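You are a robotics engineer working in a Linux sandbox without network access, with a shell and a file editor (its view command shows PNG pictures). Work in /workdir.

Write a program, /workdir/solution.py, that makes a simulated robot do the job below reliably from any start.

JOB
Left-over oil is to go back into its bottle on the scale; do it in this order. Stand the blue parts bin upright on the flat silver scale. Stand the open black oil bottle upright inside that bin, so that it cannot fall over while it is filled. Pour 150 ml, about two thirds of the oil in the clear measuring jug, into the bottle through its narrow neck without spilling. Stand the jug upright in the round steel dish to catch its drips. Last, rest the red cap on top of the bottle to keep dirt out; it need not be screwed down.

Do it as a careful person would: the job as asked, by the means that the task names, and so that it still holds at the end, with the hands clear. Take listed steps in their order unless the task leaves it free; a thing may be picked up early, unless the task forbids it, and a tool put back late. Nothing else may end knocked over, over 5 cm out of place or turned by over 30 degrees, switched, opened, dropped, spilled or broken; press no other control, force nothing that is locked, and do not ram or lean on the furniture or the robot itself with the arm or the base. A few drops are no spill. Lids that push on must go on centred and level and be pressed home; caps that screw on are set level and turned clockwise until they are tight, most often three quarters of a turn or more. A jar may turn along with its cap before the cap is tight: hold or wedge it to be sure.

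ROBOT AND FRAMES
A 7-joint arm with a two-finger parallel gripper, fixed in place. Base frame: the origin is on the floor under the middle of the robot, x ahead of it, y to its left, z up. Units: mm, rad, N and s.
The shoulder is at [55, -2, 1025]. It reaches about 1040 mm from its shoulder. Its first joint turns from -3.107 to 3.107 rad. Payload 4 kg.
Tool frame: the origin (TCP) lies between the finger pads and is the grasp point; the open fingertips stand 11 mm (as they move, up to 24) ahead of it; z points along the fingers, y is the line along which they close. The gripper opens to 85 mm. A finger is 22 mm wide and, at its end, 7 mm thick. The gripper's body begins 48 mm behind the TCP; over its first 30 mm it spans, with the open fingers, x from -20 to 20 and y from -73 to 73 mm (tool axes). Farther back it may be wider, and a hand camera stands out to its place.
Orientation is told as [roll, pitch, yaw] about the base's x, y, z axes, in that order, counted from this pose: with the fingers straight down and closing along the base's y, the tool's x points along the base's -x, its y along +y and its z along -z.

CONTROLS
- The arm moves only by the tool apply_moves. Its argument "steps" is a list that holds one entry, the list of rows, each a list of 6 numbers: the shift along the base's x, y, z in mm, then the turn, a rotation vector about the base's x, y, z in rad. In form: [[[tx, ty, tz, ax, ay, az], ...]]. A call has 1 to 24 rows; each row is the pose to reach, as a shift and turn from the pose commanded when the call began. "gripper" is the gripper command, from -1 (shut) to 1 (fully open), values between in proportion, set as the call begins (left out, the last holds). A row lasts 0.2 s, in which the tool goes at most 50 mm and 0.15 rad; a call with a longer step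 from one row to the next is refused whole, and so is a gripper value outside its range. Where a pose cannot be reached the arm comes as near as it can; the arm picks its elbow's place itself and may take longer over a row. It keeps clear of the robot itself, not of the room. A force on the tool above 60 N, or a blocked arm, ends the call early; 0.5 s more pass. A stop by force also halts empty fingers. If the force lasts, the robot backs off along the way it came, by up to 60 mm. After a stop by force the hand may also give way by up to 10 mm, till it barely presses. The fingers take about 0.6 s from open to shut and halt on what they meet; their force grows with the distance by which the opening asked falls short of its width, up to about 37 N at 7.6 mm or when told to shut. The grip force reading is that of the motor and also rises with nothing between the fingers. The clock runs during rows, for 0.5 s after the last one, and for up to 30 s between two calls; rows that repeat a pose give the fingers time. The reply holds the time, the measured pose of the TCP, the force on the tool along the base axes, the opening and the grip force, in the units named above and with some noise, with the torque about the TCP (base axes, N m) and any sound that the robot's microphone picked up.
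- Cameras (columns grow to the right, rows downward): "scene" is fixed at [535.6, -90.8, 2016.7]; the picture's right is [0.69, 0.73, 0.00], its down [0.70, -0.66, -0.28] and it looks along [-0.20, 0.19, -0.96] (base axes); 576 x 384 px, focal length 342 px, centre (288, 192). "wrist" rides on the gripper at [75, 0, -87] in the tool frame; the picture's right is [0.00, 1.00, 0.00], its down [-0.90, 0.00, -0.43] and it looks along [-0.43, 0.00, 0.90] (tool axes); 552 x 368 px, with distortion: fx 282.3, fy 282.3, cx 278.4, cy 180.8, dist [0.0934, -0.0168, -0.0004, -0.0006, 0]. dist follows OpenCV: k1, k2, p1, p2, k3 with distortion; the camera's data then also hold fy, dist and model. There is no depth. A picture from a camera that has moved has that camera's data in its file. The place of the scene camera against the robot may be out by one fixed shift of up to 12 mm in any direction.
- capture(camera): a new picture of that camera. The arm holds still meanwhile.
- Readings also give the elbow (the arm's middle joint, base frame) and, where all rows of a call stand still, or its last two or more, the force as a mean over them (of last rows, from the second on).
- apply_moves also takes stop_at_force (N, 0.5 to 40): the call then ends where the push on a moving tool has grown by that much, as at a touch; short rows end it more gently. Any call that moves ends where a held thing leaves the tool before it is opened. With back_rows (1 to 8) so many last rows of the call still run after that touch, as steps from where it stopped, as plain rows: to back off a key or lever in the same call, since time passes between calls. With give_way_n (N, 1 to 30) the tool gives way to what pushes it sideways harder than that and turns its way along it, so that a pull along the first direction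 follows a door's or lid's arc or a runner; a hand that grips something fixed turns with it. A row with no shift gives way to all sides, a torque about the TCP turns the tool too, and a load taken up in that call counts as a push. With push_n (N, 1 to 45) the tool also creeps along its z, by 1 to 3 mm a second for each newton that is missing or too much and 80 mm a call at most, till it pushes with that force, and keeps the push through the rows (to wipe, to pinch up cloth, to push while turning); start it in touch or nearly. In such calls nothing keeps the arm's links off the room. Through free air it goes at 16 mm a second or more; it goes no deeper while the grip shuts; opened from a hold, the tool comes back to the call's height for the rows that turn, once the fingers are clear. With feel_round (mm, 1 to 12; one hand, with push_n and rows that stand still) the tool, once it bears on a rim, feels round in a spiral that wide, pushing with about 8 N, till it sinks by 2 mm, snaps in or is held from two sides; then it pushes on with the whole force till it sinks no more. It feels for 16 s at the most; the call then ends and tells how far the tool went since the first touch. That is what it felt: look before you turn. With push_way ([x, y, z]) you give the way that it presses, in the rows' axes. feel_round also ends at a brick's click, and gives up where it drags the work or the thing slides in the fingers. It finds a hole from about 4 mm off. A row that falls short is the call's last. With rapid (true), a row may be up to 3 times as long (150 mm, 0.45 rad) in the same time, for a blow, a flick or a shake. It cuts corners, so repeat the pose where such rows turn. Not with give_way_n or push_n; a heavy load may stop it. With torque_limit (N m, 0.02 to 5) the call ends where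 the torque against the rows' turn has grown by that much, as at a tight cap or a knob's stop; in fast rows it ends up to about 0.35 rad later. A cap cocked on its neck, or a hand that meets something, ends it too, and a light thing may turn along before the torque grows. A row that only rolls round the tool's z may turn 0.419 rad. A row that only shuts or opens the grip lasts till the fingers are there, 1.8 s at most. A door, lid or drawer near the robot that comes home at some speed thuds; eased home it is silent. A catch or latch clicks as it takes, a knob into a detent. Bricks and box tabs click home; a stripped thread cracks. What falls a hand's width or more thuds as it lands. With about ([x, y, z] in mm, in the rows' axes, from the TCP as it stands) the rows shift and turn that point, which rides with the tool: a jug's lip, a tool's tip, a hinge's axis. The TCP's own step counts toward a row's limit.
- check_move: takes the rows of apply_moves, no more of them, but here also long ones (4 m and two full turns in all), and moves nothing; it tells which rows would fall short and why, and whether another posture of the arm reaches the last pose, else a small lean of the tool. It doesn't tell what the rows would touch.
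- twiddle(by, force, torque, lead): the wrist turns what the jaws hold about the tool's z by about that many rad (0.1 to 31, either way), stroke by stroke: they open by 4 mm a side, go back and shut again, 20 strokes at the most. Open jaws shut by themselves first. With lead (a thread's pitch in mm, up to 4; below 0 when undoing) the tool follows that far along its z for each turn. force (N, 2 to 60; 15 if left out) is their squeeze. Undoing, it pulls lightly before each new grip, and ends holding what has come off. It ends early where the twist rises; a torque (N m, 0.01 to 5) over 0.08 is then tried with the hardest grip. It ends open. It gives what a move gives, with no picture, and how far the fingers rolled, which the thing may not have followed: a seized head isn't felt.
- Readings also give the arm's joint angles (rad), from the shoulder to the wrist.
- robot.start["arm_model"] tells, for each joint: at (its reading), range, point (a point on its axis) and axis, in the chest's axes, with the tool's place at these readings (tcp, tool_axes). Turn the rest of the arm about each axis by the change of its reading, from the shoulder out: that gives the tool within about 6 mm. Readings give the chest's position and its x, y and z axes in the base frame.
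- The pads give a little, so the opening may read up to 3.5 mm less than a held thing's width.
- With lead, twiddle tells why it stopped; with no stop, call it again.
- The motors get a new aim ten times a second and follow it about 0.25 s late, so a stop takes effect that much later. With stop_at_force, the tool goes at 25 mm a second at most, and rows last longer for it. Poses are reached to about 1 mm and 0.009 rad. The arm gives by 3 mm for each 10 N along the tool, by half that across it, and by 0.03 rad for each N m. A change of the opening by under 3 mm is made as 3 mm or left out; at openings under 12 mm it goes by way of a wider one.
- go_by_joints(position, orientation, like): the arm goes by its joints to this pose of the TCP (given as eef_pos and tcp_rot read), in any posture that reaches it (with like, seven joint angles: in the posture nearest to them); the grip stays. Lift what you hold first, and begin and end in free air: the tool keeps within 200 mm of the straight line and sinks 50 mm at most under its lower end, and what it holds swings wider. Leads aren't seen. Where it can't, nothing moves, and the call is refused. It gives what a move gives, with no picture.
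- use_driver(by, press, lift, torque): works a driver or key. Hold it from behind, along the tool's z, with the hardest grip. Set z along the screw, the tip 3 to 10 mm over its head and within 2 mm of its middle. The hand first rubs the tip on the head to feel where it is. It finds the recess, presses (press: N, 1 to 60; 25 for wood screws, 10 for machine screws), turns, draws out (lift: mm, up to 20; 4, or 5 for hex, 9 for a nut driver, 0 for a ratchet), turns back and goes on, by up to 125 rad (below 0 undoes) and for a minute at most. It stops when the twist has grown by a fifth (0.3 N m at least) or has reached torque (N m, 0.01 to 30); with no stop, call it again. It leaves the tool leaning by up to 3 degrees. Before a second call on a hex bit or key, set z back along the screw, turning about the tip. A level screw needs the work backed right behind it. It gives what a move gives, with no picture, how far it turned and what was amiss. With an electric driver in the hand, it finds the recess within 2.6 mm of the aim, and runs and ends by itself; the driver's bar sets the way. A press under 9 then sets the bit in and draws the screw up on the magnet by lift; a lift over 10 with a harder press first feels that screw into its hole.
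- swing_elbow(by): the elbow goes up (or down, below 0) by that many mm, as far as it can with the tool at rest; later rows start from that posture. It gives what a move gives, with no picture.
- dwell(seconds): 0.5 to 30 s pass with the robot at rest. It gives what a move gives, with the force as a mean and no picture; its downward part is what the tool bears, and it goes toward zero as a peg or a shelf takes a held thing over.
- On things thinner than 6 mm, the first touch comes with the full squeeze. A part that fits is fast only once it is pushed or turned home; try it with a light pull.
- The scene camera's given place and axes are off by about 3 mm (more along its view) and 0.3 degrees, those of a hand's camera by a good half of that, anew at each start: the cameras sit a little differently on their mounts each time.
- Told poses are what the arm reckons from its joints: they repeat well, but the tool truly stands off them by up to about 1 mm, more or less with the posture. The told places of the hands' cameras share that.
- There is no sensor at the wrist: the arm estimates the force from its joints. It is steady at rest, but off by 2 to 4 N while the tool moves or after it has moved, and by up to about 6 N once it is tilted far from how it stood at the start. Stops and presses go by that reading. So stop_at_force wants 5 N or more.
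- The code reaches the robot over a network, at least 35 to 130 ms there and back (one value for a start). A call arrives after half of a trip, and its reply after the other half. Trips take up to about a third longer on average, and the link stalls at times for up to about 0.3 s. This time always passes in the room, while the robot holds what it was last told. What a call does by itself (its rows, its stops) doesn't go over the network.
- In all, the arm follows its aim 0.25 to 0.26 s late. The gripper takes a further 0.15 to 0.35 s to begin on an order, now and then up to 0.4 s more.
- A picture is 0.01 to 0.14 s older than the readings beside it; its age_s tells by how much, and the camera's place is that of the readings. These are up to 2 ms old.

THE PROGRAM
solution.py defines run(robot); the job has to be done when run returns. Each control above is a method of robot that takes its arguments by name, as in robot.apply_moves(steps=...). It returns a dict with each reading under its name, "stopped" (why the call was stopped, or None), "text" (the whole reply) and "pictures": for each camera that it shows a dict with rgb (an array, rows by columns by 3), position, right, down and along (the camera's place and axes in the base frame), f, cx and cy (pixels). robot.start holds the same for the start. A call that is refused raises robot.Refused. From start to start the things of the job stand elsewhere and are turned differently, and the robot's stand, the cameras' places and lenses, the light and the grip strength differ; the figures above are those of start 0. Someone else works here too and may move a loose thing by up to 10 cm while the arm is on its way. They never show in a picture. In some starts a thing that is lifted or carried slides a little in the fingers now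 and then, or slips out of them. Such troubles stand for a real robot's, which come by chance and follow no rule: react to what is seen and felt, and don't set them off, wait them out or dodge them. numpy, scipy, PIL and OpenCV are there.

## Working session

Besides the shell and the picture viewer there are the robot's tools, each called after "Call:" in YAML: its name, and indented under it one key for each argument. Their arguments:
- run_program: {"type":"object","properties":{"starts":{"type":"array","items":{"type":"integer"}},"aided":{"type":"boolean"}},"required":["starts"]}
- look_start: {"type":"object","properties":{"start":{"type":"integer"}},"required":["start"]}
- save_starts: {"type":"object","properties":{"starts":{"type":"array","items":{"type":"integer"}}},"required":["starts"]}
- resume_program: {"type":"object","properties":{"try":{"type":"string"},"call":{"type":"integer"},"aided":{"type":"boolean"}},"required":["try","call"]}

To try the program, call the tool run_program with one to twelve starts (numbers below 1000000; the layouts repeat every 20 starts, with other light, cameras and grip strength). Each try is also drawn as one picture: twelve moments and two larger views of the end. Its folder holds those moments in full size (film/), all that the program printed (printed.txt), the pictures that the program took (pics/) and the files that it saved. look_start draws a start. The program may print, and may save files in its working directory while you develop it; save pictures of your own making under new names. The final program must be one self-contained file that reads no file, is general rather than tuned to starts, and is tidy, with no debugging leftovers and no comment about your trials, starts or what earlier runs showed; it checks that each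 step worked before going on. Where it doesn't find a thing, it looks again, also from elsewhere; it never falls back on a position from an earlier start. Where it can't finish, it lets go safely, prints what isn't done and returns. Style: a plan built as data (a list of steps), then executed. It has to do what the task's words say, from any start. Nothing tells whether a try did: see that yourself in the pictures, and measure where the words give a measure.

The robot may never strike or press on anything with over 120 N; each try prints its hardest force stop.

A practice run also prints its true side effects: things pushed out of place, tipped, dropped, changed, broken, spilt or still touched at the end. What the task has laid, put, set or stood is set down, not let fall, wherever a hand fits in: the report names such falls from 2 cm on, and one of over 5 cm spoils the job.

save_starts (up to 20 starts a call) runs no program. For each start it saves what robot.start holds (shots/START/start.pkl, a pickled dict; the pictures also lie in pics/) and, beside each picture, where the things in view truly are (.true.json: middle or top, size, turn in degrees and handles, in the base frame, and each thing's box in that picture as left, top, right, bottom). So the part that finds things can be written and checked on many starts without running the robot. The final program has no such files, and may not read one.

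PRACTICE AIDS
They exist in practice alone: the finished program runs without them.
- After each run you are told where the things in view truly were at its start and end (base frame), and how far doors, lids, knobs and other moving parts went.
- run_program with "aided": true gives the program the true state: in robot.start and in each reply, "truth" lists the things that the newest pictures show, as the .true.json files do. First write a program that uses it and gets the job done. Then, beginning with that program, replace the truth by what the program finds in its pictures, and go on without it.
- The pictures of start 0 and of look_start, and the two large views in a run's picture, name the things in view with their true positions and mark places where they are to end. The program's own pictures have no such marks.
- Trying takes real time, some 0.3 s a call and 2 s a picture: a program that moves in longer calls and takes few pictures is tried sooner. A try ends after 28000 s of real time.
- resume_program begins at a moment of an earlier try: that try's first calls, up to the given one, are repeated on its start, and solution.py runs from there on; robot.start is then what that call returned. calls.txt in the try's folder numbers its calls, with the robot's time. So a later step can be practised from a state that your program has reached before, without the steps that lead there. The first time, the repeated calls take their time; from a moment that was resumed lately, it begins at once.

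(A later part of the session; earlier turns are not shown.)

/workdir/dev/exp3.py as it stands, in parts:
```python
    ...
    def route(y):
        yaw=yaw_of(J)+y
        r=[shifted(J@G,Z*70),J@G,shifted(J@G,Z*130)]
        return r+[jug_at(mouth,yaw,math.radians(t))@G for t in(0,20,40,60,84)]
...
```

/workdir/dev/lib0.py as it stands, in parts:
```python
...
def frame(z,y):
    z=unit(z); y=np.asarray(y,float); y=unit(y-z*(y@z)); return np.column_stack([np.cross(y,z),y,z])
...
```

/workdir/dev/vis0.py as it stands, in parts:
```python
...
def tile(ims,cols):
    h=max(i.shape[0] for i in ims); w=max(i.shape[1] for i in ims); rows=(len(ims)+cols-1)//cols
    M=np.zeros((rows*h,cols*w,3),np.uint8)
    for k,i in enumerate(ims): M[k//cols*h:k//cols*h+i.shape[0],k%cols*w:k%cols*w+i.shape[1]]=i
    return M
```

View /tmp/m.png

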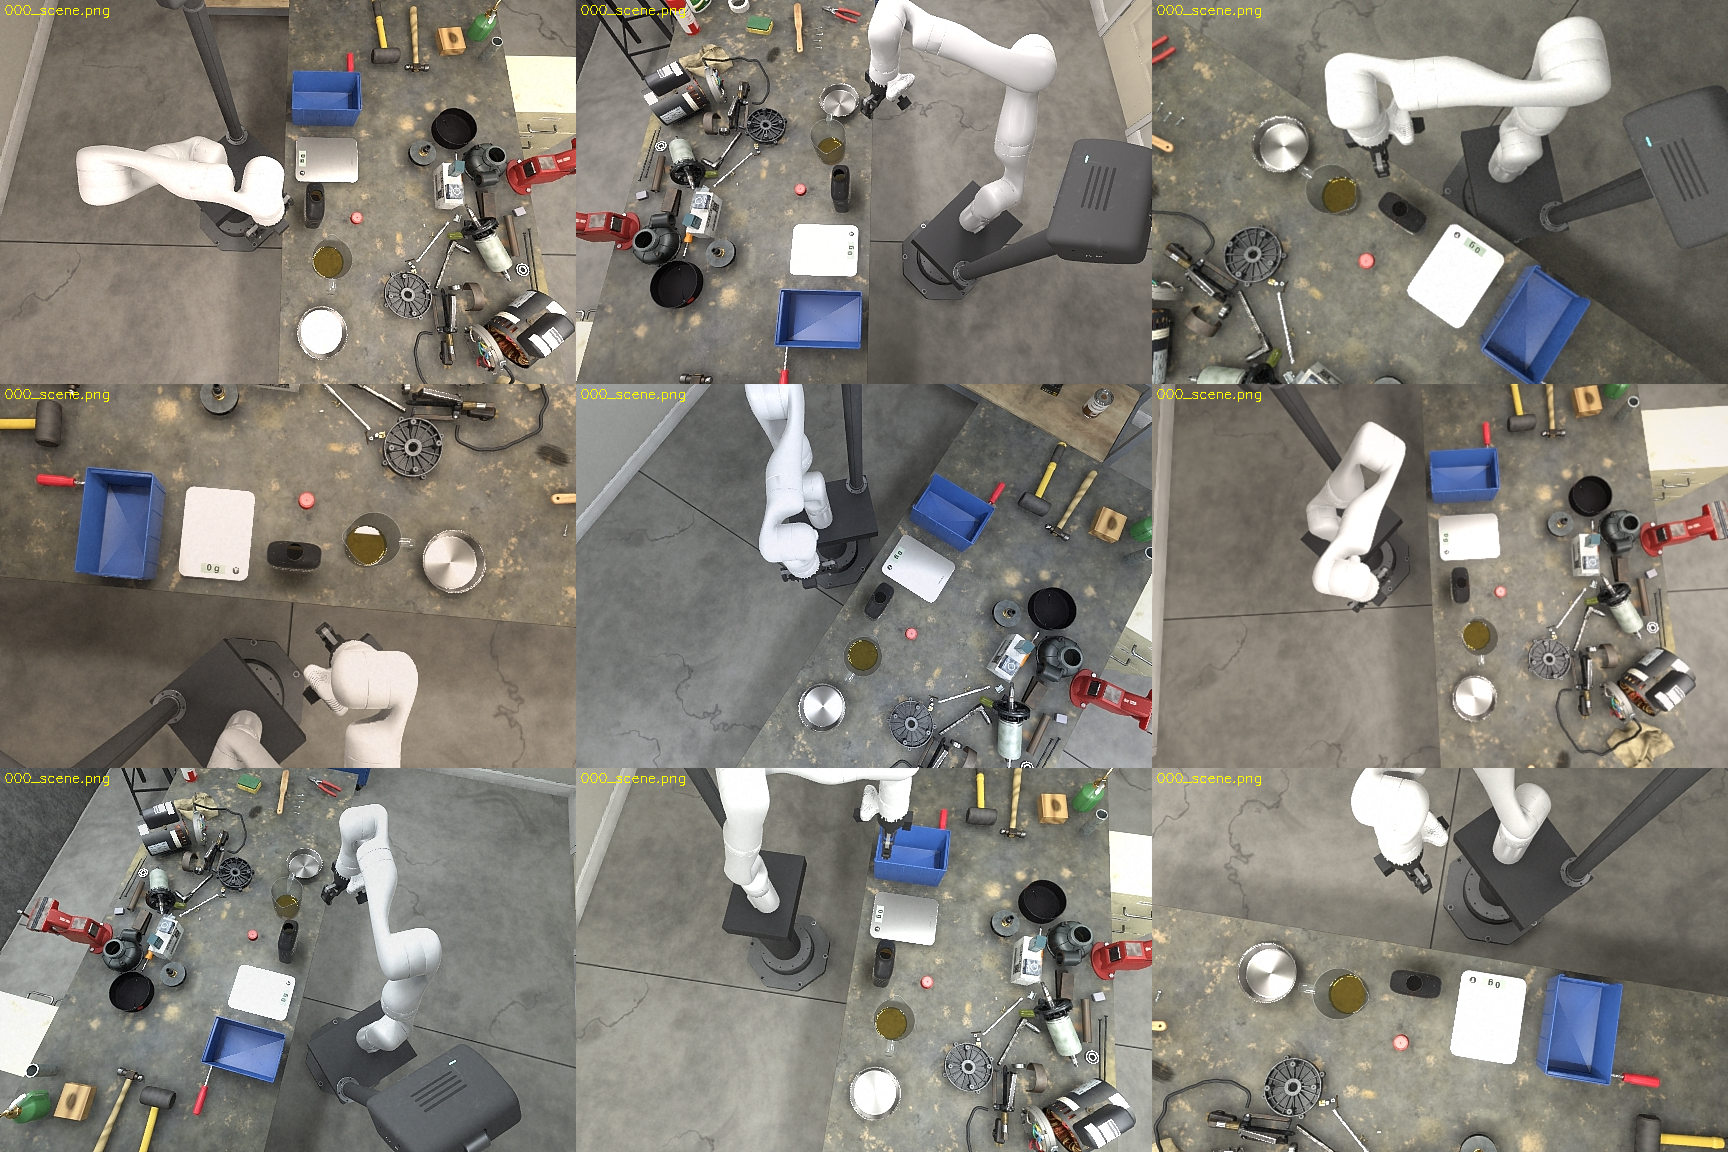

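View /tmp/m2.png

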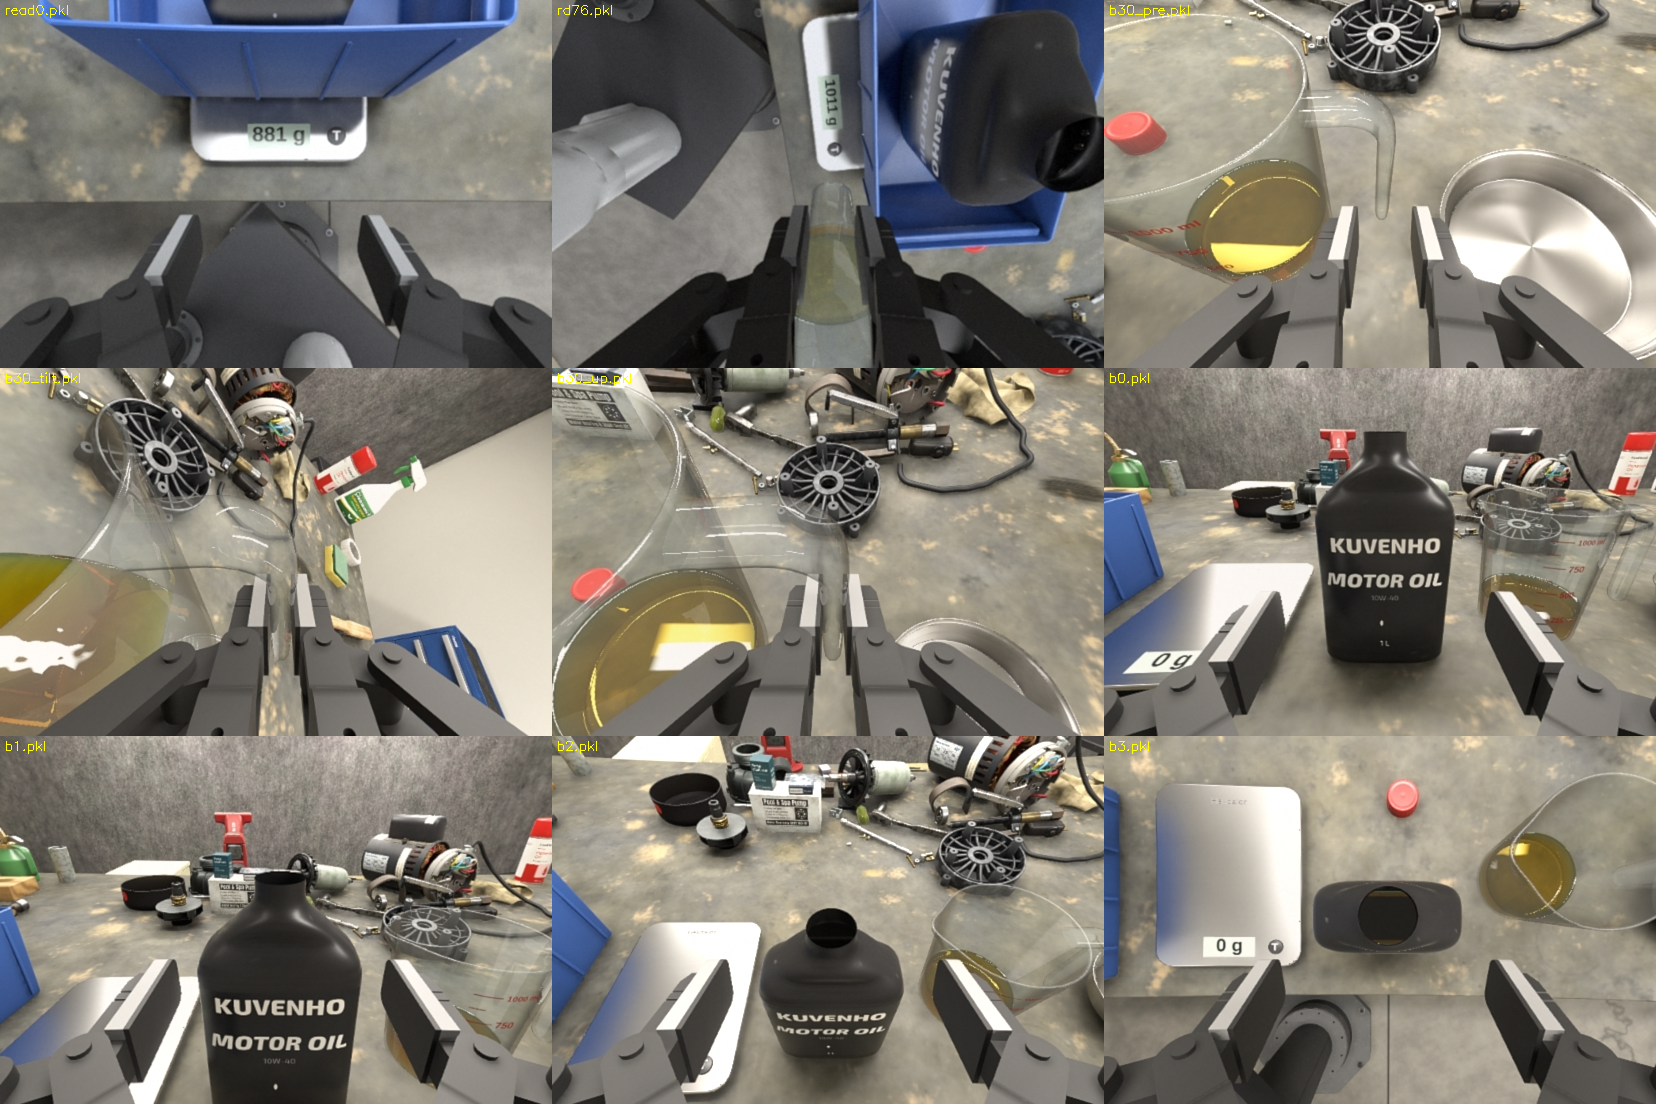

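```bash
mkdir -p /workdir/src && cd /workdir/src && cat > a_core.py <<'EOF'
"""Puts left-over oil back into its bottle on the scale. Units: mm, rad, g, s; base frame unless told otherwise."""
import math
from dataclasses import dataclass
from typing import Callable

import cv2
import numpy as np
from scipy import ndimage, optimize
from scipy.spatial.transform import Rotation

X, Y, Z = np.eye(3)
TOOL_DOWN = np.diag([-1.0, 1.0, -1.0])
CAMERA_AT = np.array([75.0, 0.0, -87.0])
CAMERA_AXES = np.array([[0.0, 1.0, 0.0], [-0.902, 0.0, -0.432], [-0.432, 0.0, 0.902]])   # right, down, along
MAST = np.array([-60.0, 170.0])
BENCH = 860.0
FREE_AIR = BENCH + 335


class Trouble(Exception):
    """Something did not go as planned."""


# ---------------------------------------------------------------- poses

def unit(v):
    return np.asarray(v, float) / np.linalg.norm(v, axis=-1, keepdims=True)


def turn(axis, angle):
    return Rotation.from_rotvec(np.asarray(axis, float) * angle).as_matrix()


def pose(at=(0, 0, 0), axes=np.eye(3)):
    T = np.eye(4)
    T[:3, :3], T[:3, 3] = axes, at
    return T


def standing(x, y, z, yaw=0.0):
    return pose((x, y, z), turn(Z, yaw))


def shifted(T, by):
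    return pose(T[:3, 3] + by, T[:3, :3])


def at_height(T, z):
    return shifted(T, Z * (z - T[2, 3]))


def turned_about(point, axes):
    return pose(point - axes @ point, axes)


def placed(T, points):
    return np.asarray(points, float) @ T[:3, :3].T + T[:3, 3]


def inverse(T):
    return pose(-T[:3, :3].T @ T[:3, 3], T[:3, :3].T)


def yaw_of(T):
    return math.atan2(T[1, 0], T[0, 0])


def all_round(count):
    return np.arange(count) * 2 * math.pi / count


def difference(A, B):
    """Shift and rotation vector that lead from pose A to pose B."""
    return B[:3, 3] - A[:3, 3], Rotation.from_matrix(B[:3, :3] @ A[:3, :3].T).as_rotvec()


def apart(A, B):
    """Distance and angle between two poses."""
    return np.linalg.norm(difference(A, B), axis=1)


def between(A, B, shares):
    """Poses at the given shares of the straight way from A to B."""
    shift, spin = difference(A, B)
    poses = np.tile(A, (len(shares), 1, 1))
    poses[:, :3, 3] += np.outer(shares, shift)
    poses[:, :3, :3] = Rotation.from_rotvec(np.outer(shares, spin)).as_matrix() @ A[:3, :3]
    return poses


def resample(route, step, step_angle):
    """Poses along a route, no more than the given steps apart."""
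    poses = [route[0]]
    for A, B in zip(route, route[1:]):
        count = max(1, math.ceil(max(apart(A, B) / (step, step_angle))))
        poses.extend(between(A, B, np.arange(1, count + 1) / count))
    return np.array(poses)


def tool_axes(heading, lean=0.0):
    """Fingers down, the camera on the side `heading`, the fingers leaning towards that side by `lean`."""
    return turn(Z, heading + math.pi) @ turn(Y, lean) @ TOOL_DOWN


# ---------------------------------------------------------------- the arm

class Kinematics:
    """The arm's geometry, used to choose grips and postures that keep a whole move in reach."""

    def __init__(self, start):
        model = start["arm_model"]
        origin, axes = np.array(start["chest position"]), np.array(start["chest axes"]).T
        self.zero = np.array(model["at"])
        self.low, self.high = np.array(model["range"]).T
        self.points = np.array(model["point"]) @ axes.T + origin
        self.axes = unit(np.array(model["axis"]) @ axes.T)
        self.tool = pose(axes @ model["tcp"] + origin,
                         Rotation.from_matrix(axes @ np.array(model["tool_axes"]).T).as_matrix())
        self.skew = [np.cross(np.eye(3), a) for a in self.axes]
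        self.shoulder = np.append(self.points[0, :2], self.points[1, 2])
        self.hand = np.linalg.norm(self.tool[:3, 3] - self.points[5])

    def forward(self, q):
        """Tool place, tool axes, joint places and joint axes for many postures at once."""
        R, t = np.tile(np.eye(3), (len(q), 1, 1)), np.zeros((len(q), 3))
        points, axes = [], []
        for j, K in enumerate(self.skew):
            points.append(R @ self.points[j] + t)
            axes.append(R @ self.axes[j])
            angle = (q[:, j] - self.zero[j])[:, None, None]
            R = R @ (np.eye(3) + np.sin(angle) * K + (1 - np.cos(angle)) * (K @ K))
            t = points[-1] - R @ self.points[j]
        return R @ self.tool[:3, 3] + t, R @ self.tool[:3, :3], np.stack(points, 1), np.stack(axes, 1)

    def track(self, q, goals, rounds):
        """Least joint motion towards the goals, as the arm itself moves; gives postures and their cost."""
        for left in range(rounds, -1, -1):
            at, R, points, axes = self.forward(q)
            error = np.hstack([(goals[:, :3, 3] - at) / 300,
                               Rotation.from_matrix(goals[:, :3, :3] @ R.transpose(0, 2, 1)).as_rotvec()])
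            if left:
                J = np.concatenate([np.cross(axes, at[:, None] - points) / 300, axes], 2)
                step = (J @ np.linalg.solve(J.transpose(0, 2, 1) @ J + 1e-3 * np.eye(6), error[..., None]))[..., 0]
                step /= np.maximum(1, np.abs(step).max(1, keepdims=True) / 0.4)
                q = np.clip(q + step, self.low, self.high)
        return q, self.strain(q, points, at) + 1000 * np.maximum(0, np.linalg.norm(error, axis=1) - 0.004)

    def strain(self, q, points, at):
        """Cost of coming near joint limits, the robot's mast, or the things on the bench."""
        margin = np.minimum(q - self.low, self.high - q)
        cost = 6 * (np.maximum(0, np.array([.4, .4, .4, .35, .4, .3, .4]) - margin) ** 2).sum(1) / 0.16
        elbow, wrist = points[:, 3], points[:, 5]
        links = np.stack([elbow, (points[:, 1] + elbow) / 2, (elbow + wrist) / 2, wrist, (wrist + at) / 2, at], 1)
        mast = np.linalg.norm(links[..., :2] - MAST, axis=2) - np.clip((links[..., 2] - 1330) * 0.8, 0, 90)
        cost += 6 * (np.maximum(0, 170 - mast.min(1)) / 70) ** 2
        cost += 3 * (np.maximum(0, BENCH + 400 - elbow[:, 2]) / 100) ** 2
        return cost + 0.05 * q[:, 2] ** 2

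    def wrist(self, T):
        """The wrist's centre as seen from the shoulder."""
        return T[:3, 3] - self.hand * T[:3, 2] - self.shoulder

    def seeds(self, T):
        side = math.atan2(*self.wrist(T)[1::-1])
        return [[side + 0.7 * swing, 0.45, swing, 1.4, 0.0, 1.2, roll]
                for swing in (-0.7, 0.0, 0.7) for roll in (-1.6, 1.6)]

    def perch(self, T):
        """A pose like T in free air over the things, drawn in to be well within reach."""
        T = at_height(T, max(T[2, 3], FREE_AIR))
        wrist = self.wrist(T)
        out, most = np.linalg.norm(wrist[:2]), math.sqrt(max(690 ** 2 - wrist[2] ** 2, 150 ** 2))
        return shifted(T, -wrist * (1, 1, 0) * max(0, 1 - most / out))

    def rate(self, routes, start=None):
        """Cost of each route and the posture to begin it in (any posture, unless `start` is given)."""
        paths = [resample(route, 50, 0.15) for route in routes]
        owners = [(i, seed) for i, path in enumerate(paths)
                  for seed in (self.seeds(path[0]) if start is None else [start])]
        which, q = np.array([i for i, _ in owners]), np.array([seed for _, seed in owners], float)
        first, worst = self.track(q, np.array([path[0] for path in paths])[which], 25)
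        worst *= start is None
        q, total, longest = first, np.zeros(len(q)), max(map(len, paths))
        for k in range(1, longest):
            moved, cost = self.track(q, np.array([path[min(k, len(path) - 1)] for path in paths])[which], 3)
            cost += 10 * np.maximum(0, np.abs(moved - q).max(1) - 0.35)
            q, worst, total = moved, np.maximum(worst, cost), total + cost
        cost = worst + 0.2 * total / longest
        best = [min(np.flatnonzero(which == i), key=cost.__getitem__) for i in range(len(routes))]
        return cost[best], first[best]


class Arm:
    """The robot's controls in terms of tool poses."""

    def __init__(self, robot):
        self.robot = robot
        self.model = Kinematics(robot.start)
        self.note(robot.start)
        self.aim = self.pose

    def note(self, reply):
        self.pose = pose(reply["eef_pos"], Rotation.from_euler("xyz", reply["tcp_rot"]).as_matrix() @ TOOL_DOWN)
        self.joints, self.width = np.array(reply["joint angles"]), reply["width"]
        return reply

    def play(self, poses, **options):
        """Runs through poses, one a row; gives the reason if the arm stopped early."""
        for part in np.array_split(np.array(poses), math.ceil(len(poses) / 24)):
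            rows = [np.concatenate(difference(self.pose, T)).tolist() for T in part]
            reply = self.note(self.robot.apply_moves(steps=[rows], **options))
            if reply["stopped"]:
                return reply["stopped"]
            if max(apart(self.pose, part[-1]) / (8, 0.06)) > 1:
                raise Trouble("the arm fell short of a pose")
        return None

    def follow(self, poses, **options):
        stopped = self.play(poses, **options)
        if stopped:
            raise Trouble(f"the arm stopped: {stopped}")

    def move(self, *route, speed=160.0, rate=0.5, **options):
        """Moves along a route (mm/s, rad/s), easing in and out of each leg."""
        for goal in resample([self.pose, *route], 4.5 * speed, 4.5 * rate)[1:]:
            if max(apart(self.pose, goal) / (0.5, 0.004)) > 1:
                count = min(24, math.ceil(max(apart(self.pose, goal) / (speed, rate)) / 0.2 + 1))
                share = np.arange(1, count + 1) / count
                self.follow(between(self.pose, goal, share - 0.05 * np.sin(2 * math.pi * share)), **options)

    def jump(self, T, posture):
        """Goes by the joints to a pose in free air, in the given posture."""
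        angles = Rotation.from_matrix(T[:3, :3] @ TOOL_DOWN).as_euler("xyz")
        reply = self.note(self.robot.go_by_joints(position=T[:3, 3].tolist(), orientation=angles.tolist(),
                                                  like=posture.tolist()))
        if reply["stopped"]:
            raise Trouble(f"the arm stopped: {reply['stopped']}")

    def grip(self, width):
        self.note(self.robot.apply_moves(steps=[[[0.0] * 6] * 5], gripper=float(np.clip(width / 42.5 - 1, -1, 1))))

    def touch_down(self, depth, speed=12.0):
        """Sinks by at most `depth` and tells whether something was met."""
        count = min(24, math.ceil(depth / (0.2 * speed)))
        way = between(self.pose, shifted(self.pose, -Z * depth), np.arange(1, count + 1) / count)
        return bool(self.play(way, stop_at_force=6.0))

    def wait(self, seconds):
        self.note(self.robot.dwell(seconds=seconds))

    def picture(self, camera="wrist"):
        return self.robot.capture(camera=camera)["pictures"][camera]
EOF
cat > b_things.py <<'EOF'


# ---------------------------------------------------------------- the things

# A thing's frame lies in the middle of its foot. The scale's display faces -y, and so does the bin's low front;
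# the bottle's long side runs along x; the jug's handle points along +x.
DISPLAY = np.array([1.0, -86.0, 18.0])
MOUTH = np.array([0.0, 0.0, 211.0])
LIP = np.array([-72.0, 0.0, 145.0])
BAR = np.array([95.5, 0.0, 80.0])

# Upright blocks with rounded corners: middle along x, foot, top, half length, half width, corner radius.
SOLIDS = {
    "bin": [(0, 0, 125, 75, 118, 5)],
    "scale": [(0, 0, 21, 85, 110, 12)],
    "bottle": [(0, 0, 185, 59, 29, 18), (0, 185, 223, 20, 20, 20)],
    "jug": [(0, 0, 145, 60, 60, 60), (14, 30, 145, 87, 12, 5)],
    "dish": [(0, 0, 42, 75, 75, 75)],
    "cap": [(0, 0, 22, 20, 20, 20)],
    "robot": [(0, -400, 420, 60, 60, 60)],
}


def rounded(half_x, half_y, radius, z, count, x=0.0):
    """Evenly spaced points, anticlockwise, on a level rectangle with rounded corners."""
    angle = (np.arange(65) + 0.5) * math.pi / 32
    c, s = np.cos(angle), np.sin(angle)
    line = np.stack([x + np.sign(c) * (half_x - radius) + radius * c,
                     np.sign(s) * (half_y - radius) + radius * s, np.full(65, float(z))], 1)
    return spaced(line, count)


def spaced(line, count):
    """Evenly spaced points along a polyline."""
    line = np.asarray(line, float)
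    run = np.append(0, np.cumsum(np.linalg.norm(np.diff(line, axis=0), axis=1)))
    return np.stack([np.interp((np.arange(count) + 0.5) * run[-1] / count, run, c) for c in line.T], 1)


def skin(name):
    """Points on a thing's sides, as balls of no radius."""
    points = np.vstack([rounded(half_x, half_y, radius, z, max(8, (half_x + half_y) // 6), x)
                        for x, foot, top, half_x, half_y, radius in SOLIDS[name] for z in np.linspace(foot, top, 4)])
    return np.pad(points, ((0, 0), (0, 1)))


def hand_balls(opening):
    """Balls (x, y, z, radius) in the tool frame that enclose the hand and its camera."""
    fingers = [(0, side * y, z, radius) for side in (-1, 1)
               for y, z, radius in ((opening / 2 + 4, 8, 13), (opening / 2 + 14, -26, 20), (42, -65, 30))]
    return np.array(fingers + [(0, 0, -z, 46) for z in range(100, 320, 50)] + [(75, 0, -108, 36)], float)


def moved_balls(T, balls):
    return np.hstack([placed(T, balls[:, :3]), balls[:, 3:]])


def gap(points, things):
    """Distance of each point from the nearest of the things, which are given as name: pose."""
    least = np.full(points.shape[:-1], 1e3)
    for name, T in things.items():
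        local = placed(inverse(T), points)
        for x, foot, top, half_x, half_y, radius in SOLIDS[name]:
            out = np.abs(local[..., :2] - (x, 0)) - (half_x - radius, half_y - radius)
            level = np.linalg.norm(np.maximum(out, 0), axis=-1) - radius
            upright = np.maximum(foot - local[..., 2], local[..., 2] - top)
            least = np.minimum(least, np.hypot(np.maximum(level, 0), np.maximum(upright, 0)))
    return least


def crowding(route, balls, things):
    """Cost of how near balls that ride with the tool come to the things along a route."""
    poses = resample(route, 25, 0.12)
    points = np.einsum("pij,bj->pbi", poses[:, :3, :3], balls[:, :3]) + poses[:, None, :3, 3]
    room = (gap(points, things) - balls[:, 3]).min()
    return 12 * (max(0, 30 - room) / 30) ** 2 + 100 * (room < 3)


@dataclass(frozen=True)
class Handling:
    """How a thing is taken and where it is to go."""
    grips: list           # (tool pose in the thing's frame, cost)
    opening: float        # of the fingers on their way in and out
    squeeze: float        # opening asked while it is held
    thickness: tuple      # least and most opening that a good hold reads
    target: str           # the thing it is to stand on or in
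    rests: list           # (its pose in the target's frame, cost)
    leeway: float         # how far it may stand from that place
    sag: np.ndarray       # how it settles in the fingers once it is lifted


def bar_grip(side, dip):
    """The fingers come from one side, dipping below the level, and shut on the faces of the jug's handle."""
    axes = tool_axes(side * math.pi / 2, math.pi / 2 - dip)
    return pose(BAR - 9 * axes[:, 2], axes)


HANDLING = {
    "bin": Handling(
        grips=[(pose((73 * wall, 10, 110), tool_axes(way * math.pi / 2, lean)), 2 * abs(lean))
               for wall in (1, -1) for way in (1, -1) for lean in (0, 0.35, -0.35)],
        opening=40, squeeze=0, thickness=(1.2, 7), target="scale",
        rests=[(standing(x, 22, 18, way * math.pi / 2), abs(x) / 4) for way in (1, -1) for x in (0, -10, 10)],
        leeway=22, sag=np.eye(4)),
    "bottle": Handling(
        grips=[(pose((0, 0, 210), tool_axes(heading, lean)), 2 * abs(lean) + abs(math.sin(heading)))
               for heading in all_round(8) for lean in (0, 0.3)],
        opening=80, squeeze=0, thickness=(31, 45), target="bin",
        rests=[(standing(0, 0, 4, way * math.pi / 2), 0) for way in (1, -1)],
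        leeway=40, sag=np.eye(4)),
    "jug": Handling(
        grips=[(bar_grip(side, dip), 8 * abs(dip - 0.52)) for side in (1, -1) for dip in (0.52, 0.35)],
        opening=26, squeeze=0, thickness=(6.5, 14), target="dish",
        rests=[(standing(0, 0, 14, yaw), 0) for yaw in all_round(18)],
        leeway=16, sag=turned_about(BAR, turn(Y, -0.04))),
    "cap": Handling(
        grips=[(pose((0, 0, 26), tool_axes(heading, lean)), 4 * lean) for heading in all_round(8) for lean in (0, 0.3)],
        opening=72, squeeze=34, thickness=(35, 44), target="bottle",
        rests=[(standing(0, 0, 211, yaw), 0) for yaw in all_round(8)],
        leeway=7, sag=np.eye(4)),
}


# ---------------------------------------------------------------- pouring

OIL_TO_POUR = 150 * 0.91
DRY_TILT = math.radians(55)

# Oil (g) that the jug still holds when it is tilted by so many degrees.
TILTS, OIL_HELD = np.radians([56, 60, 64, 68, 72, 76, 80, 84, 88]), np.array([380, 295, 222, 162, 110, 69, 36, 15, 4])


def pouring_pose(mouth, yaw, tilt):
    """The jug tilted with its lip just over the mouth; nearer upright it is drawn up and back to stay clear."""
    away = max(0.0, 1 - tilt / DRY_TILT)
    axes = turn(Z, yaw) @ turn(Y, -tilt)
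    lip = mouth + turn(Z, yaw) @ (6 + 40 * away, 0, 22 + 155 * away ** 1.3)
    return pose(lip - axes @ LIP, axes)
EOF
```

```text
(no output)
```

```bash
cd /workdir/src && python3 - <<'EOF'
import re
s=open('a_core.py').read()
s=s.replace('''        """Cost of coming near joint limits, the robot's mast, or the things on the bench."""''','''        """Cost of coming near joint limits, the robot's mast, its own upper arm, or the things on the bench."""''')
s=s.replace('''        elbow, wrist = points[:, 3], points[:, 5]
        links = np.stack([elbow, (points[:, 1] + elbow) / 2, (elbow + wrist) / 2, wrist, (wrist + at) / 2, at], 1)
''','''        shoulder, elbow, wrist = points[:, 1], points[:, 3], points[:, 5]
        links = np.stack([shoulder, (shoulder + elbow) / 2, elbow, (elbow + wrist) / 2, wrist, (wrist + at) / 2, at], 1)
        cost += 6 * (np.maximum(0, 290 - np.linalg.norm(links[:, :3] - at[:, None], axis=2).min(1)) / 50) ** 2
''')
s=s.replace("mast = np.linalg.norm(links[..., :2] - MAST, axis=2) - np.clip((links[..., 2] - 1330) * 0.8, 0, 90)","mast = np.linalg.norm(links[:, 1:, :2] - MAST, axis=2) - np.clip((links[:, 1:, 2] - 1330) * 0.8, 0, 90)")
s=s.replace("        self.aim = self.pose\n","")
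open('a_core.py','w').write(s)
s=open('b_things.py').read()
s=s.replace('''    "robot": [(0, -400, 420, 60, 60, 60)],\n''','')
s=s.replace('''    opening: float        # of''','''    standoffs: tuple      # distances from the grip at which the hand pauses to look
    opening: float        # of''')
s=s.replace("opening=40, squeeze=0","standoffs=(120,), opening=40, squeeze=0").replace("opening=80, squeeze=0","standoffs=(90,), opening=80, squeeze=0").replace("opening=26, squeeze=0","standoffs=(190, 75), opening=26, squeeze=0").replace("opening=72, squeeze=34","standoffs=(190, 70), opening=72, squeeze=34")
open('b_things.py','w').write(s)
EOF
cat > d_job.py <<'EOF'


# ---------------------------------------------------------------- the job

@dataclass
class Option:
    """One way to make a move: its cost so far, the tool's route, and what it stands for."""
    cost: float
    route: list
    choice: object = None


def drawn_back(T, distance):
    return T @ pose(-Z * distance)


class Job:
    def __init__(self, robot):
        self.arm = Arm(robot)
        self.eyes = Eyes(self.arm)
        self.things = {}                     # name: pose, as last seen
        self.held = self.grip = None         # the thing in the hand, and the tool's pose in its frame
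        self.way_out = []                    # leads the empty hand back to free air
        self.tare, self.poured, self.tilt = None, 0.0, None

    # ---- choosing moves

    def others(self, *but):
        return {name: T for name, T in self.things.items() if name not in (*but, self.held)}

    @staticmethod
    def load(name, grip):
        """The hand with a thing in it, as balls in the tool frame."""
        return np.vstack([hand_balls(HANDLING[name].thickness[1]), moved_balls(inverse(grip), skin(name))])

    def choose(self, options, what):
        """The cheapest option in reach. An empty hand goes to where its route begins, in the posture that suits it."""
        options = sorted((o for o in options if o.cost < 100), key=lambda o: o.cost)
        best, least, posture = None, 40.0, None
        for first in range(0, len(options), 48):
            batch = options[first:first + 48]
            if batch[0].cost + 1 > least:
                break
            strain, postures = self.arm.model.rate([o.route for o in batch], self.arm.joints if self.held else None)
            costs = strain + [o.cost for o in batch]
            if costs.min() < least:
                best, least, posture = batch[costs.argmin()], costs.min(), postures[costs.argmin()]
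        if best is None:
            raise Trouble(f"found no way to {what}")
        log('choose', what, len(options), round(best.cost, 1), round(least, 1))
        if not self.held:
            self.back_out()
            self.arm.jump(best.route[0], posture)
        return best

    def back_out(self):
        way, self.way_out = self.way_out, []
        self.arm.move(*way[:1], speed=90)
        self.arm.move(*way[1:])
        if self.arm.pose[2, 3] < FREE_AIR - 10:
            self.arm.move(self.arm.model.perch(self.arm.pose))

    # ---- looking

    def view(self, point, what, heights, shun=()):
        """Brings the wrist camera to where it sees a point, away from the places in `shun`; gives the way back."""
        things, options = self.others(), []
        if self.held:
            balls, spots = self.load(self.held, self.grip), [(a, b) for a in (-0.45, -0.25, 0.25, 0.45) for b in (-0.2, 0.05)]
            rolls = (-0.35, 0, 0.35) if self.held == "jug" else (0,)
            holds = [turn(Z, yaw) @ turn(X, roll) @ self.grip[:3, :3] for yaw in all_round(18) for roll in rolls]
        else:
            balls, spots = hand_balls(85), [(0, -0.1)]
            holds = [tool_axes(heading, lean) for heading in all_round(12) for lean in (0.35, 0.6, 0.85)]
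        for axes in holds:
            for spot in spots:
                ray = axes @ unit(np.append(spot, 1) @ CAMERA_AXES)
                if -ray[2] < 0.7:
                    continue
                for height in heights:
                    distance = (point[2] - BENCH - height) / ray[2]
                    eye = point - distance * ray
                    T = pose(eye - axes @ CAMERA_AT, axes)
                    sight = point - np.outer(np.arange(60, distance - 40, 20), ray)
                    blocking = dict(things, **({self.held: T @ inverse(self.grip)} if self.held else {}))
                    if gap(sight, blocking).min() < 18:
                        continue
                    cost = distance / 40 + 15 * (1 + ray[2])
                    cost += sum(10 * max(0, 1 - np.linalg.norm(eye - other) / 150) for other in shun)
                    if self.held:
                        over = at_height(T, max(T[2, 3], self.arm.pose[2, 3]))
                        route = [self.arm.pose, at_height(self.arm.pose, over[2, 3]), over, T]
                        cost += apart(self.arm.pose, T)[1]
                    else:
                        route = [self.arm.model.perch(T), T]
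                    options.append(Option(cost - 8, route))
        options = sorted(options, key=lambda o: o.cost)[:300]
        for option in options:
            option.cost += crowding(option.route[1:] if self.held else option.route, balls, things)
        route = self.choose(options, f"look at {what}").route
        self.arm.move(*route[1:])
        return route[-2::-1]

    def look(self, name):
        """Looks for a thing with the wrist camera from where the hand is; tells whether it was seen."""
        found = self.eyes.find(name, self.things[name], self.scene())
        if found is not None:
            self.things[name] = found
        return found is not None

    def scene(self):
        return dict(self.things, **({self.held: self.arm.pose @ inverse(self.grip)} if self.held else {}))

    def inspect(self, name):
        """Finds a thing's exact place from above."""
        top = placed(self.things[name], Z * SOLIDS[name][-1][2])
        way = self.view(top, f"the {name}", (390, 440))
        if not self.held:
            self.way_out = way
        if not self.look(name):
            raise Trouble(f"did not find the {name}")

    def survey(self):
        self.things.update(self.eyes.survey())

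    # ---- picking and placing

    def carries(self, name, grip, start):
        """Ways to carry a held thing from the tool pose `start` to just over its place."""
        how, options = HANDLING[name], []
        balls, target = self.load(name, grip), self.things[how.target]
        here = start @ inverse(grip)
        for rest, cost in how.rests:
            goal = target @ rest
            lowest = max(here[2, 3], target[2, 3] + SOLIDS[how.target][-1][2] + 45)
            ways = []
            for height in sorted({lowest, max(lowest, BENCH + 190), max(lowest, BENCH + 285)}):
                route = [start, at_height(here, height) @ grip, at_height(goal, height) @ grip,
                         at_height(goal, min(height, max(goal[2, 3], target[2, 3] + SOLIDS[how.target][-1][2]) + 45)) @ grip]
                crowded = crowding(route[1:], balls, self.others(name))
                ways.append(Option(cost + crowded + (height - lowest) / 100 + 0.3 * apart(here, goal)[1], route, rest))
                if not crowded:
                    break
            best = min(ways, key=lambda o: o.cost)
            best.route.append(goal @ grip)
            best.cost += crowding(best.route[-2:], balls, self.others(name, how.target, *BENEATH[name]))
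            options.append(best)
        return options

    def pours(self, name, grip, start):
        """Ways to carry the jug from the tool pose `start` to the bottle and tilt it there."""
        mouth, balls, options = placed(self.things["bottle"], MOUTH), self.load(name, grip), []
        for yaw in all_round(24):
            poses = [pouring_pose(mouth, yaw, tilt) @ grip for tilt in np.radians([0, 20, 40, 55, 70, 84])]
            route = [start, at_height(start, max(start[2, 3], poses[0][2, 3])), *poses]
            cost = crowding(route[1:], balls, self.others(name, "bottle")) + apart(start, poses[0])[1]
            options.append(Option(cost, route, yaw))
        return options

    def approach(self, name, onward):
        """Brings the open fingers round a thing; gives the grip, or None where the thing has left its place."""
        how, start, options = HANDLING[name], self.things[name], []
        for grip, cost in how.grips:
            T = start @ grip
            hover = drawn_back(T, how.standoffs[0])
            route = [self.arm.model.perch(hover), hover, T]
            cost += crowding(route, hand_balls(how.opening), self.others(name))
            cost += crowding(route[:2], hand_balls(how.opening), {name: start})
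            if cost < 100:
                options += [Option(cost + o.cost, route + o.route, grip)
                            for o in onward(name, inverse(how.sag) @ grip, shifted(T, Z * LIFT))]
        best = self.choose(options, f"take the {name}")
        self.arm.grip(how.opening)
        self.way_out = best.route[:1]
        for standoff in how.standoffs:
            self.arm.move(drawn_back(self.things[name] @ best.choice, standoff))
            self.way_out.insert(0, self.arm.pose)
            if not self.look(name) or max(apart(start, self.things[name]) / (25, 0.25)) > 1:
                return None
        T = self.things[name] @ best.choice
        self.arm.move(drawn_back(T, 45), speed=90)
        self.arm.move(T, speed=25, stop_at_force=12.0)
        return best.choice

    def pick(self, name, onward):
        """Takes a thing in a grip that suits the moves that `onward` offers, and lifts it."""
        how = HANDLING[name]
        for _ in range(4):
            self.inspect(name)
            grip = self.approach(name, onward)
            if grip is not None:
                break
        else:
            raise Trouble(f"the {name} did not stay in its place")
        self.arm.grip(how.squeeze)
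        self.held, self.grip = name, inverse(how.sag) @ grip
        self.check_grip()
        self.arm.move(shifted(self.arm.pose, Z * LIFT), speed=50)
        self.check_grip()
        self.measure_grip()

    def check_grip(self):
        least, most = HANDLING[self.held].thickness
        if not least < self.arm.width < most:
            raise Trouble(f"the fingers do not hold the {self.held} (opening {self.arm.width:.1f} mm)")

    def measure_grip(self):
        self.grip = self.eyes.grip_on(self.held, self.grip, self.scene())

    def put(self, name):
        """Carries the held thing to its place, lowers it till it stands, and lets go."""
        how = HANDLING[name]
        best = self.choose(self.carries(name, self.grip, self.arm.pose), f"carry the {name}")
        self.arm.move(*best.route[1:-1], speed=130)
        self.check_grip()
        self.measure_grip()
        self.look(how.target)
        goal = self.things[how.target] @ best.choice
        self.arm.move(at_height(goal @ self.grip, self.arm.pose[2, 3]), shifted(goal @ self.grip, Z * 25), speed=90)
        if not self.arm.touch_down(40):
            raise Trouble(f"the {name} met nothing to stand on")
        log('touch', name, difference(goal, self.arm.pose @ inverse(self.grip))[0].round(1))
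        self.release()

    def release(self):
        name, how = self.held, HANDLING[self.held]
        self.things[name] = self.arm.pose @ inverse(self.grip)
        self.arm.grip(how.opening)
        self.held = None
        clear = drawn_back(self.arm.pose, how.standoffs[-1])
        self.way_out = [clear, self.arm.model.perch(clear)]

    def transfer(self, name):
        if self.held != name:
            self.inspect(HANDLING[name].target)
            self.pick(name, self.carries)
        self.put(name)

    def in_place(self, name):
        self.inspect(name)
        return True

    # ---- pouring

    def weigh(self):
        shun = []
        for _ in range(4):
            way = self.view(placed(self.things["scale"], DISPLAY), "the display", range(220, 470, 40), shun)
            grams = self.eyes.read(self.things["scale"])
            shun.append(placed(self.arm.pose, CAMERA_AT))
            self.arm.move(*way[:1])
            if grams is not None:
                return grams
        raise Trouble("could not read the scale")

    def pour_portion(self, tilt):
        best = self.choose(self.pours("jug", self.grip, self.arm.pose), "pour")
        self.arm.move(*best.route[1:3], speed=130)
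        self.check_grip()
        self.measure_grip()
        mouth = placed(self.things["bottle"], MOUTH)

        def sweep(begin, end, rate):
            tilts = np.linspace(begin, end, math.ceil(abs(end - begin) / rate / 0.2) + 1)
            self.arm.follow([pouring_pose(mouth, best.choice, t) @ self.grip for t in tilts])

        brink = DRY_TILT if self.tilt is None else self.tilt - 0.06
        sweep(0, brink, 0.28)
        sweep(brink, tilt, 0.025)
        self.arm.wait(6)
        self.eyes.grip_on('jug', self.grip, self.scene())
        self.tilt = tilt
        sweep(tilt, 0, 0.3)

    def pour(self):
        if self.held != "jug":
            self.inspect("dish")
            self.inspect("bottle")
            self.pick("jug", self.pours)
        if self.tare is None:
            self.tare = self.weigh()
        for _ in range(6):
            lack = OIL_TO_POUR - self.poured
            if lack < 4:
                break
            if self.tilt is None:
                tilt = math.radians(69)
            else:
                keep = np.interp(self.tilt, TILTS, OIL_HELD) - (0.85 * lack if lack > 30 else lack)
                tilt = np.interp(keep, OIL_HELD[::-1], TILTS[::-1])
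            self.pour_portion(tilt)
            self.poured = self.weigh() - self.tare
            break


LIFT = 40
BENEATH = {"bin": (), "bottle": ("scale",), "jug": (), "cap": ("bin", "scale")}


def run(robot):
    job = Job(robot)
    try:
        job.survey()
        job.transfer("bin"); job.in_place("bin")
        job.transfer("bottle"); job.in_place("bottle")
        job.pour()
        job.transfer("jug"); job.in_place("jug")
        job.transfer("cap"); job.in_place("cap")
        job.back_out()
        job.eyes.survey()
    except Trouble as e:
        print('TROUBLE', e, job.arm.width, job.arm.pose[:3, 3].round(0), job.arm.joints.round(2))
        job.eyes.find(job.held or 'bin', None, job.scene()); job.eyes.survey()
EOF
cat > c_aided.py <<'EOF'


import pickle
np.set_printoptions(suppress=True, linewidth=200)
NAMES = {'bin': 'parts bin', 'bottle': 'motor oil bottle', 'jug': 'measuring jug', 'cap': 'lid', 'scale': 'kitchen scale', 'dish': 'steel parts dish'}
LOG = []
def log(*a):
    with open('log.txt', 'a') as f: print(*a, file=f)
def true_poses(truth):
    raw = {t['name']: t for t in truth or []}; out = {}
    for k, n in NAMES.items():
        if n in raw:
            t = raw[n]; T = standing(t['centre'][0], t['centre'][1], t['foot_top_z'][0], math.radians(t['yaw']))
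            out[k] = T @ pose((-14, 0, 0)) if k == 'jug' else T
    if 'scale' not in out and 'kitchen scale pan' in raw:
        t = raw['kitchen scale pan']; out['scale'] = standing(*t['top'][:2], 860, math.radians(t['yaw'])) @ pose((0, -18, 0))
    if 'dish' not in out and 'dish' in raw: out['dish'] = standing(*raw['dish']['top'][:2], 860, 0)
    return out
class Eyes:
    def __init__(s, arm): s.arm = arm; s.n = 0; s.T = true_poses(arm.robot.start.get('truth'))
    def snap(s, label, scene, cam='wrist'):
        rep = s.arm.robot.capture(camera=cam); s.n += 1; s.raw = {t['name']: t for t in rep.get('truth', [])}
        now = true_poses(rep.get('truth')); s.T.update(now)
        if 'pictures' in rep:
            pickle.dump(dict(pic=rep['pictures'][cam], pose=s.arm.pose, joints=s.arm.joints, width=s.arm.width, truth=rep.get('truth'), all=dict(s.T), scene=scene), open(f'p{s.n:02d}_{label}.pkl', 'wb'))
        for k, T in now.items():
            if k in scene and not label.startswith('grip_' + k) and np.linalg.norm(T[:2, 3] - scene[k][:2, 3]) > 6: log('MOVED', s.n, label, k, (T - scene[k])[:3, 3].round(0), round(math.degrees(yaw_of(T) - yaw_of(scene[k]))), 'tcp', s.arm.pose[:3, 3].round(0), 'at', T[:3, 3].round(0), 't', rep.get('clock'))
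        return now
    def survey(s): s.snap('scene', {}, 'scene'); return dict(s.T)
    def find(s, name, near, scene): return s.snap('find_' + name, scene).get(name, s.T[name])
    def grip_on(s, name, grip, scene):
        s.snap('grip_' + name, scene); t = s.raw.get(NAMES[name])
        if t:
            off = placed(grip @ inverse(s.arm.pose), t['centre']) - [14 * (name == 'jug'), 0, t['size'][2] / 2]
            log('grip', name, s.arm.width, off.round(1), 'tilt', t['tilt'], 'believed', round(math.degrees(math.acos(min(1, (s.arm.pose @ inverse(grip))[2, 2]))), 1))
        return grip
    def read(s, scale): s.snap('read', {'scale': scale}); return 0
EOF
cat > fake.py <<'EOF'
# kinematic stand-in for the robot, to try the planner offline
import sys, pickle, json, time, math, numpy as np, os
os.chdir('/tmp'); 
src=''.join(open('/workdir/src/'+f).read() for f in ('a_core.py','b_things.py','c_aided.py','d_job.py'))
exec(src)
class Fake:
    def __init__(s,n,jit=0,rng=None):
        s.start=pickle.load(open(f'/workdir/shots/{n}/start.pkl','rb')); s.start['truth']=json.load(open(f'/workdir/shots/{n}/pics/000_scene.true.json'))['things']
        s.K=Kinematics(s.start); s.q=np.array([s.start['joint angles']]); s.w=85; s.t=0; s.worst=0; s.T=true_poses(s.start['truth']); s.held=None
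        s.aim=s.cur()
    def cur(s): at,R,_,_=s.K.forward(s.q); return pose(at[0],R[0])
    def rep(s,stopped=None):
        T=s.cur(); return {'eef_pos':T[:3,3].tolist(),'tcp_rot':Rotation.from_matrix(T[:3,:3]@TOOL_DOWN).as_euler('xyz').tolist(),'joint angles':s.q[0].tolist(),'width':s.w,'stopped':stopped}
    def apply_moves(s,steps,gripper=None,stop_at_force=None):
        A=s.cur(); s.t+=.5+.2*len(steps[0]); prev=np.zeros(6); assert len(steps[0])<=24
        if gripper is not None: s.w=(gripper+1)*42.5
        for r in steps[0]:
            r=np.array(r); assert np.linalg.norm((r-prev)[:3])<=50 and np.linalg.norm(Rotation.from_matrix(turn(r[3:],1)@turn(prev[3:],1).T).as_rotvec())<=.15,(r,prev); prev=r
            s.q,c=s.K.track(s.q,pose(A[:3,3]+r[:3],turn(r[3:],1)@A[:3,:3])[None],4); s.worst=max(s.worst,c[0])
            if stop_at_force==6 and r[2]<-25: return s.rep('touch')
        return s.rep()
    def go_by_joints(s,position,orientation,like): s.q=np.array([like]); s.t+=7; return s.rep()
    def dwell(s,seconds): s.t+=seconds; return s.rep()
    def capture(s,camera): return {'truth':[]}
Job.check_grip=lambda s:None
Eyes.find=lambda s,name,near,scene: near
for n in map(int,sys.argv[1:]):
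    L=[]; log=lambda *a: L.append(a)
    f=Fake(n); t=time.time(); run(f)
    print(n,'sim',round(f.t),'cpu',round(time.time()-t),'worst',round(f.worst,1),' '.join(f"{a[1].replace('the ','').replace('look at ','L.')}:{a[3]}/{a[4]}" for a in L if a[0]=='choose'))
EOF
python3 fake.py 0 11
```

```text
TROUBLE found no way to pour 0.0 [ 330.  118. 1005.] [-0.41  0.74 -1.04  1.55  0.13  1.71  2.25]
0 sim 174 cpu 3 worst 3.2 L.scale:1.2/1.3 L.bin:-1.4/-1.4 take bin:4.2/4.8 carry bin:4.2/4.3 L.bin:-1.8/-1.8 L.bin:-1.8/-1.8 L.bottle:-3.8/-3.8 take bottle:1.3/1.7 carry bottle:0.0/0.4 L.bottle:-4.3/-4.3 L.dish:0.7/0.7 L.bottle:-4.3/-4.3 L.jug:-1.9/-1.9 take jug:0.8/1.2 L.display:3.8/3.9
11 sim 305 cpu 5 worst 2.7 L.scale:1.2/1.2 L.bin:-1.4/-1.4 take bin:4.9/5.3 carry bin:4.2/4.2 L.bin:-1.8/-1.8 L.bin:-1.8/-1.8 L.bottle:-3.8/-3.8 take bottle:1.6/1.6 carry bottle:0.0/0.0 L.bottle:-4.3/-4.3 L.dish:1.5/1.5 L.bottle:-4.3/-4.3 L.jug:-1.9/-1.9 take jug:0.3/0.5 L.display:0.5/0.5 pour:0.8/1.4 L.display:3.2/3.3 carry jug:0.5/0.6 L.jug:-1.5/-1.5 L.bottle:-4.3/-4.3 L.cap:1.2/1.2 take cap:1.2/1.2 carry cap:0.0/0.0 L.cap:-4.6/-4.6
```

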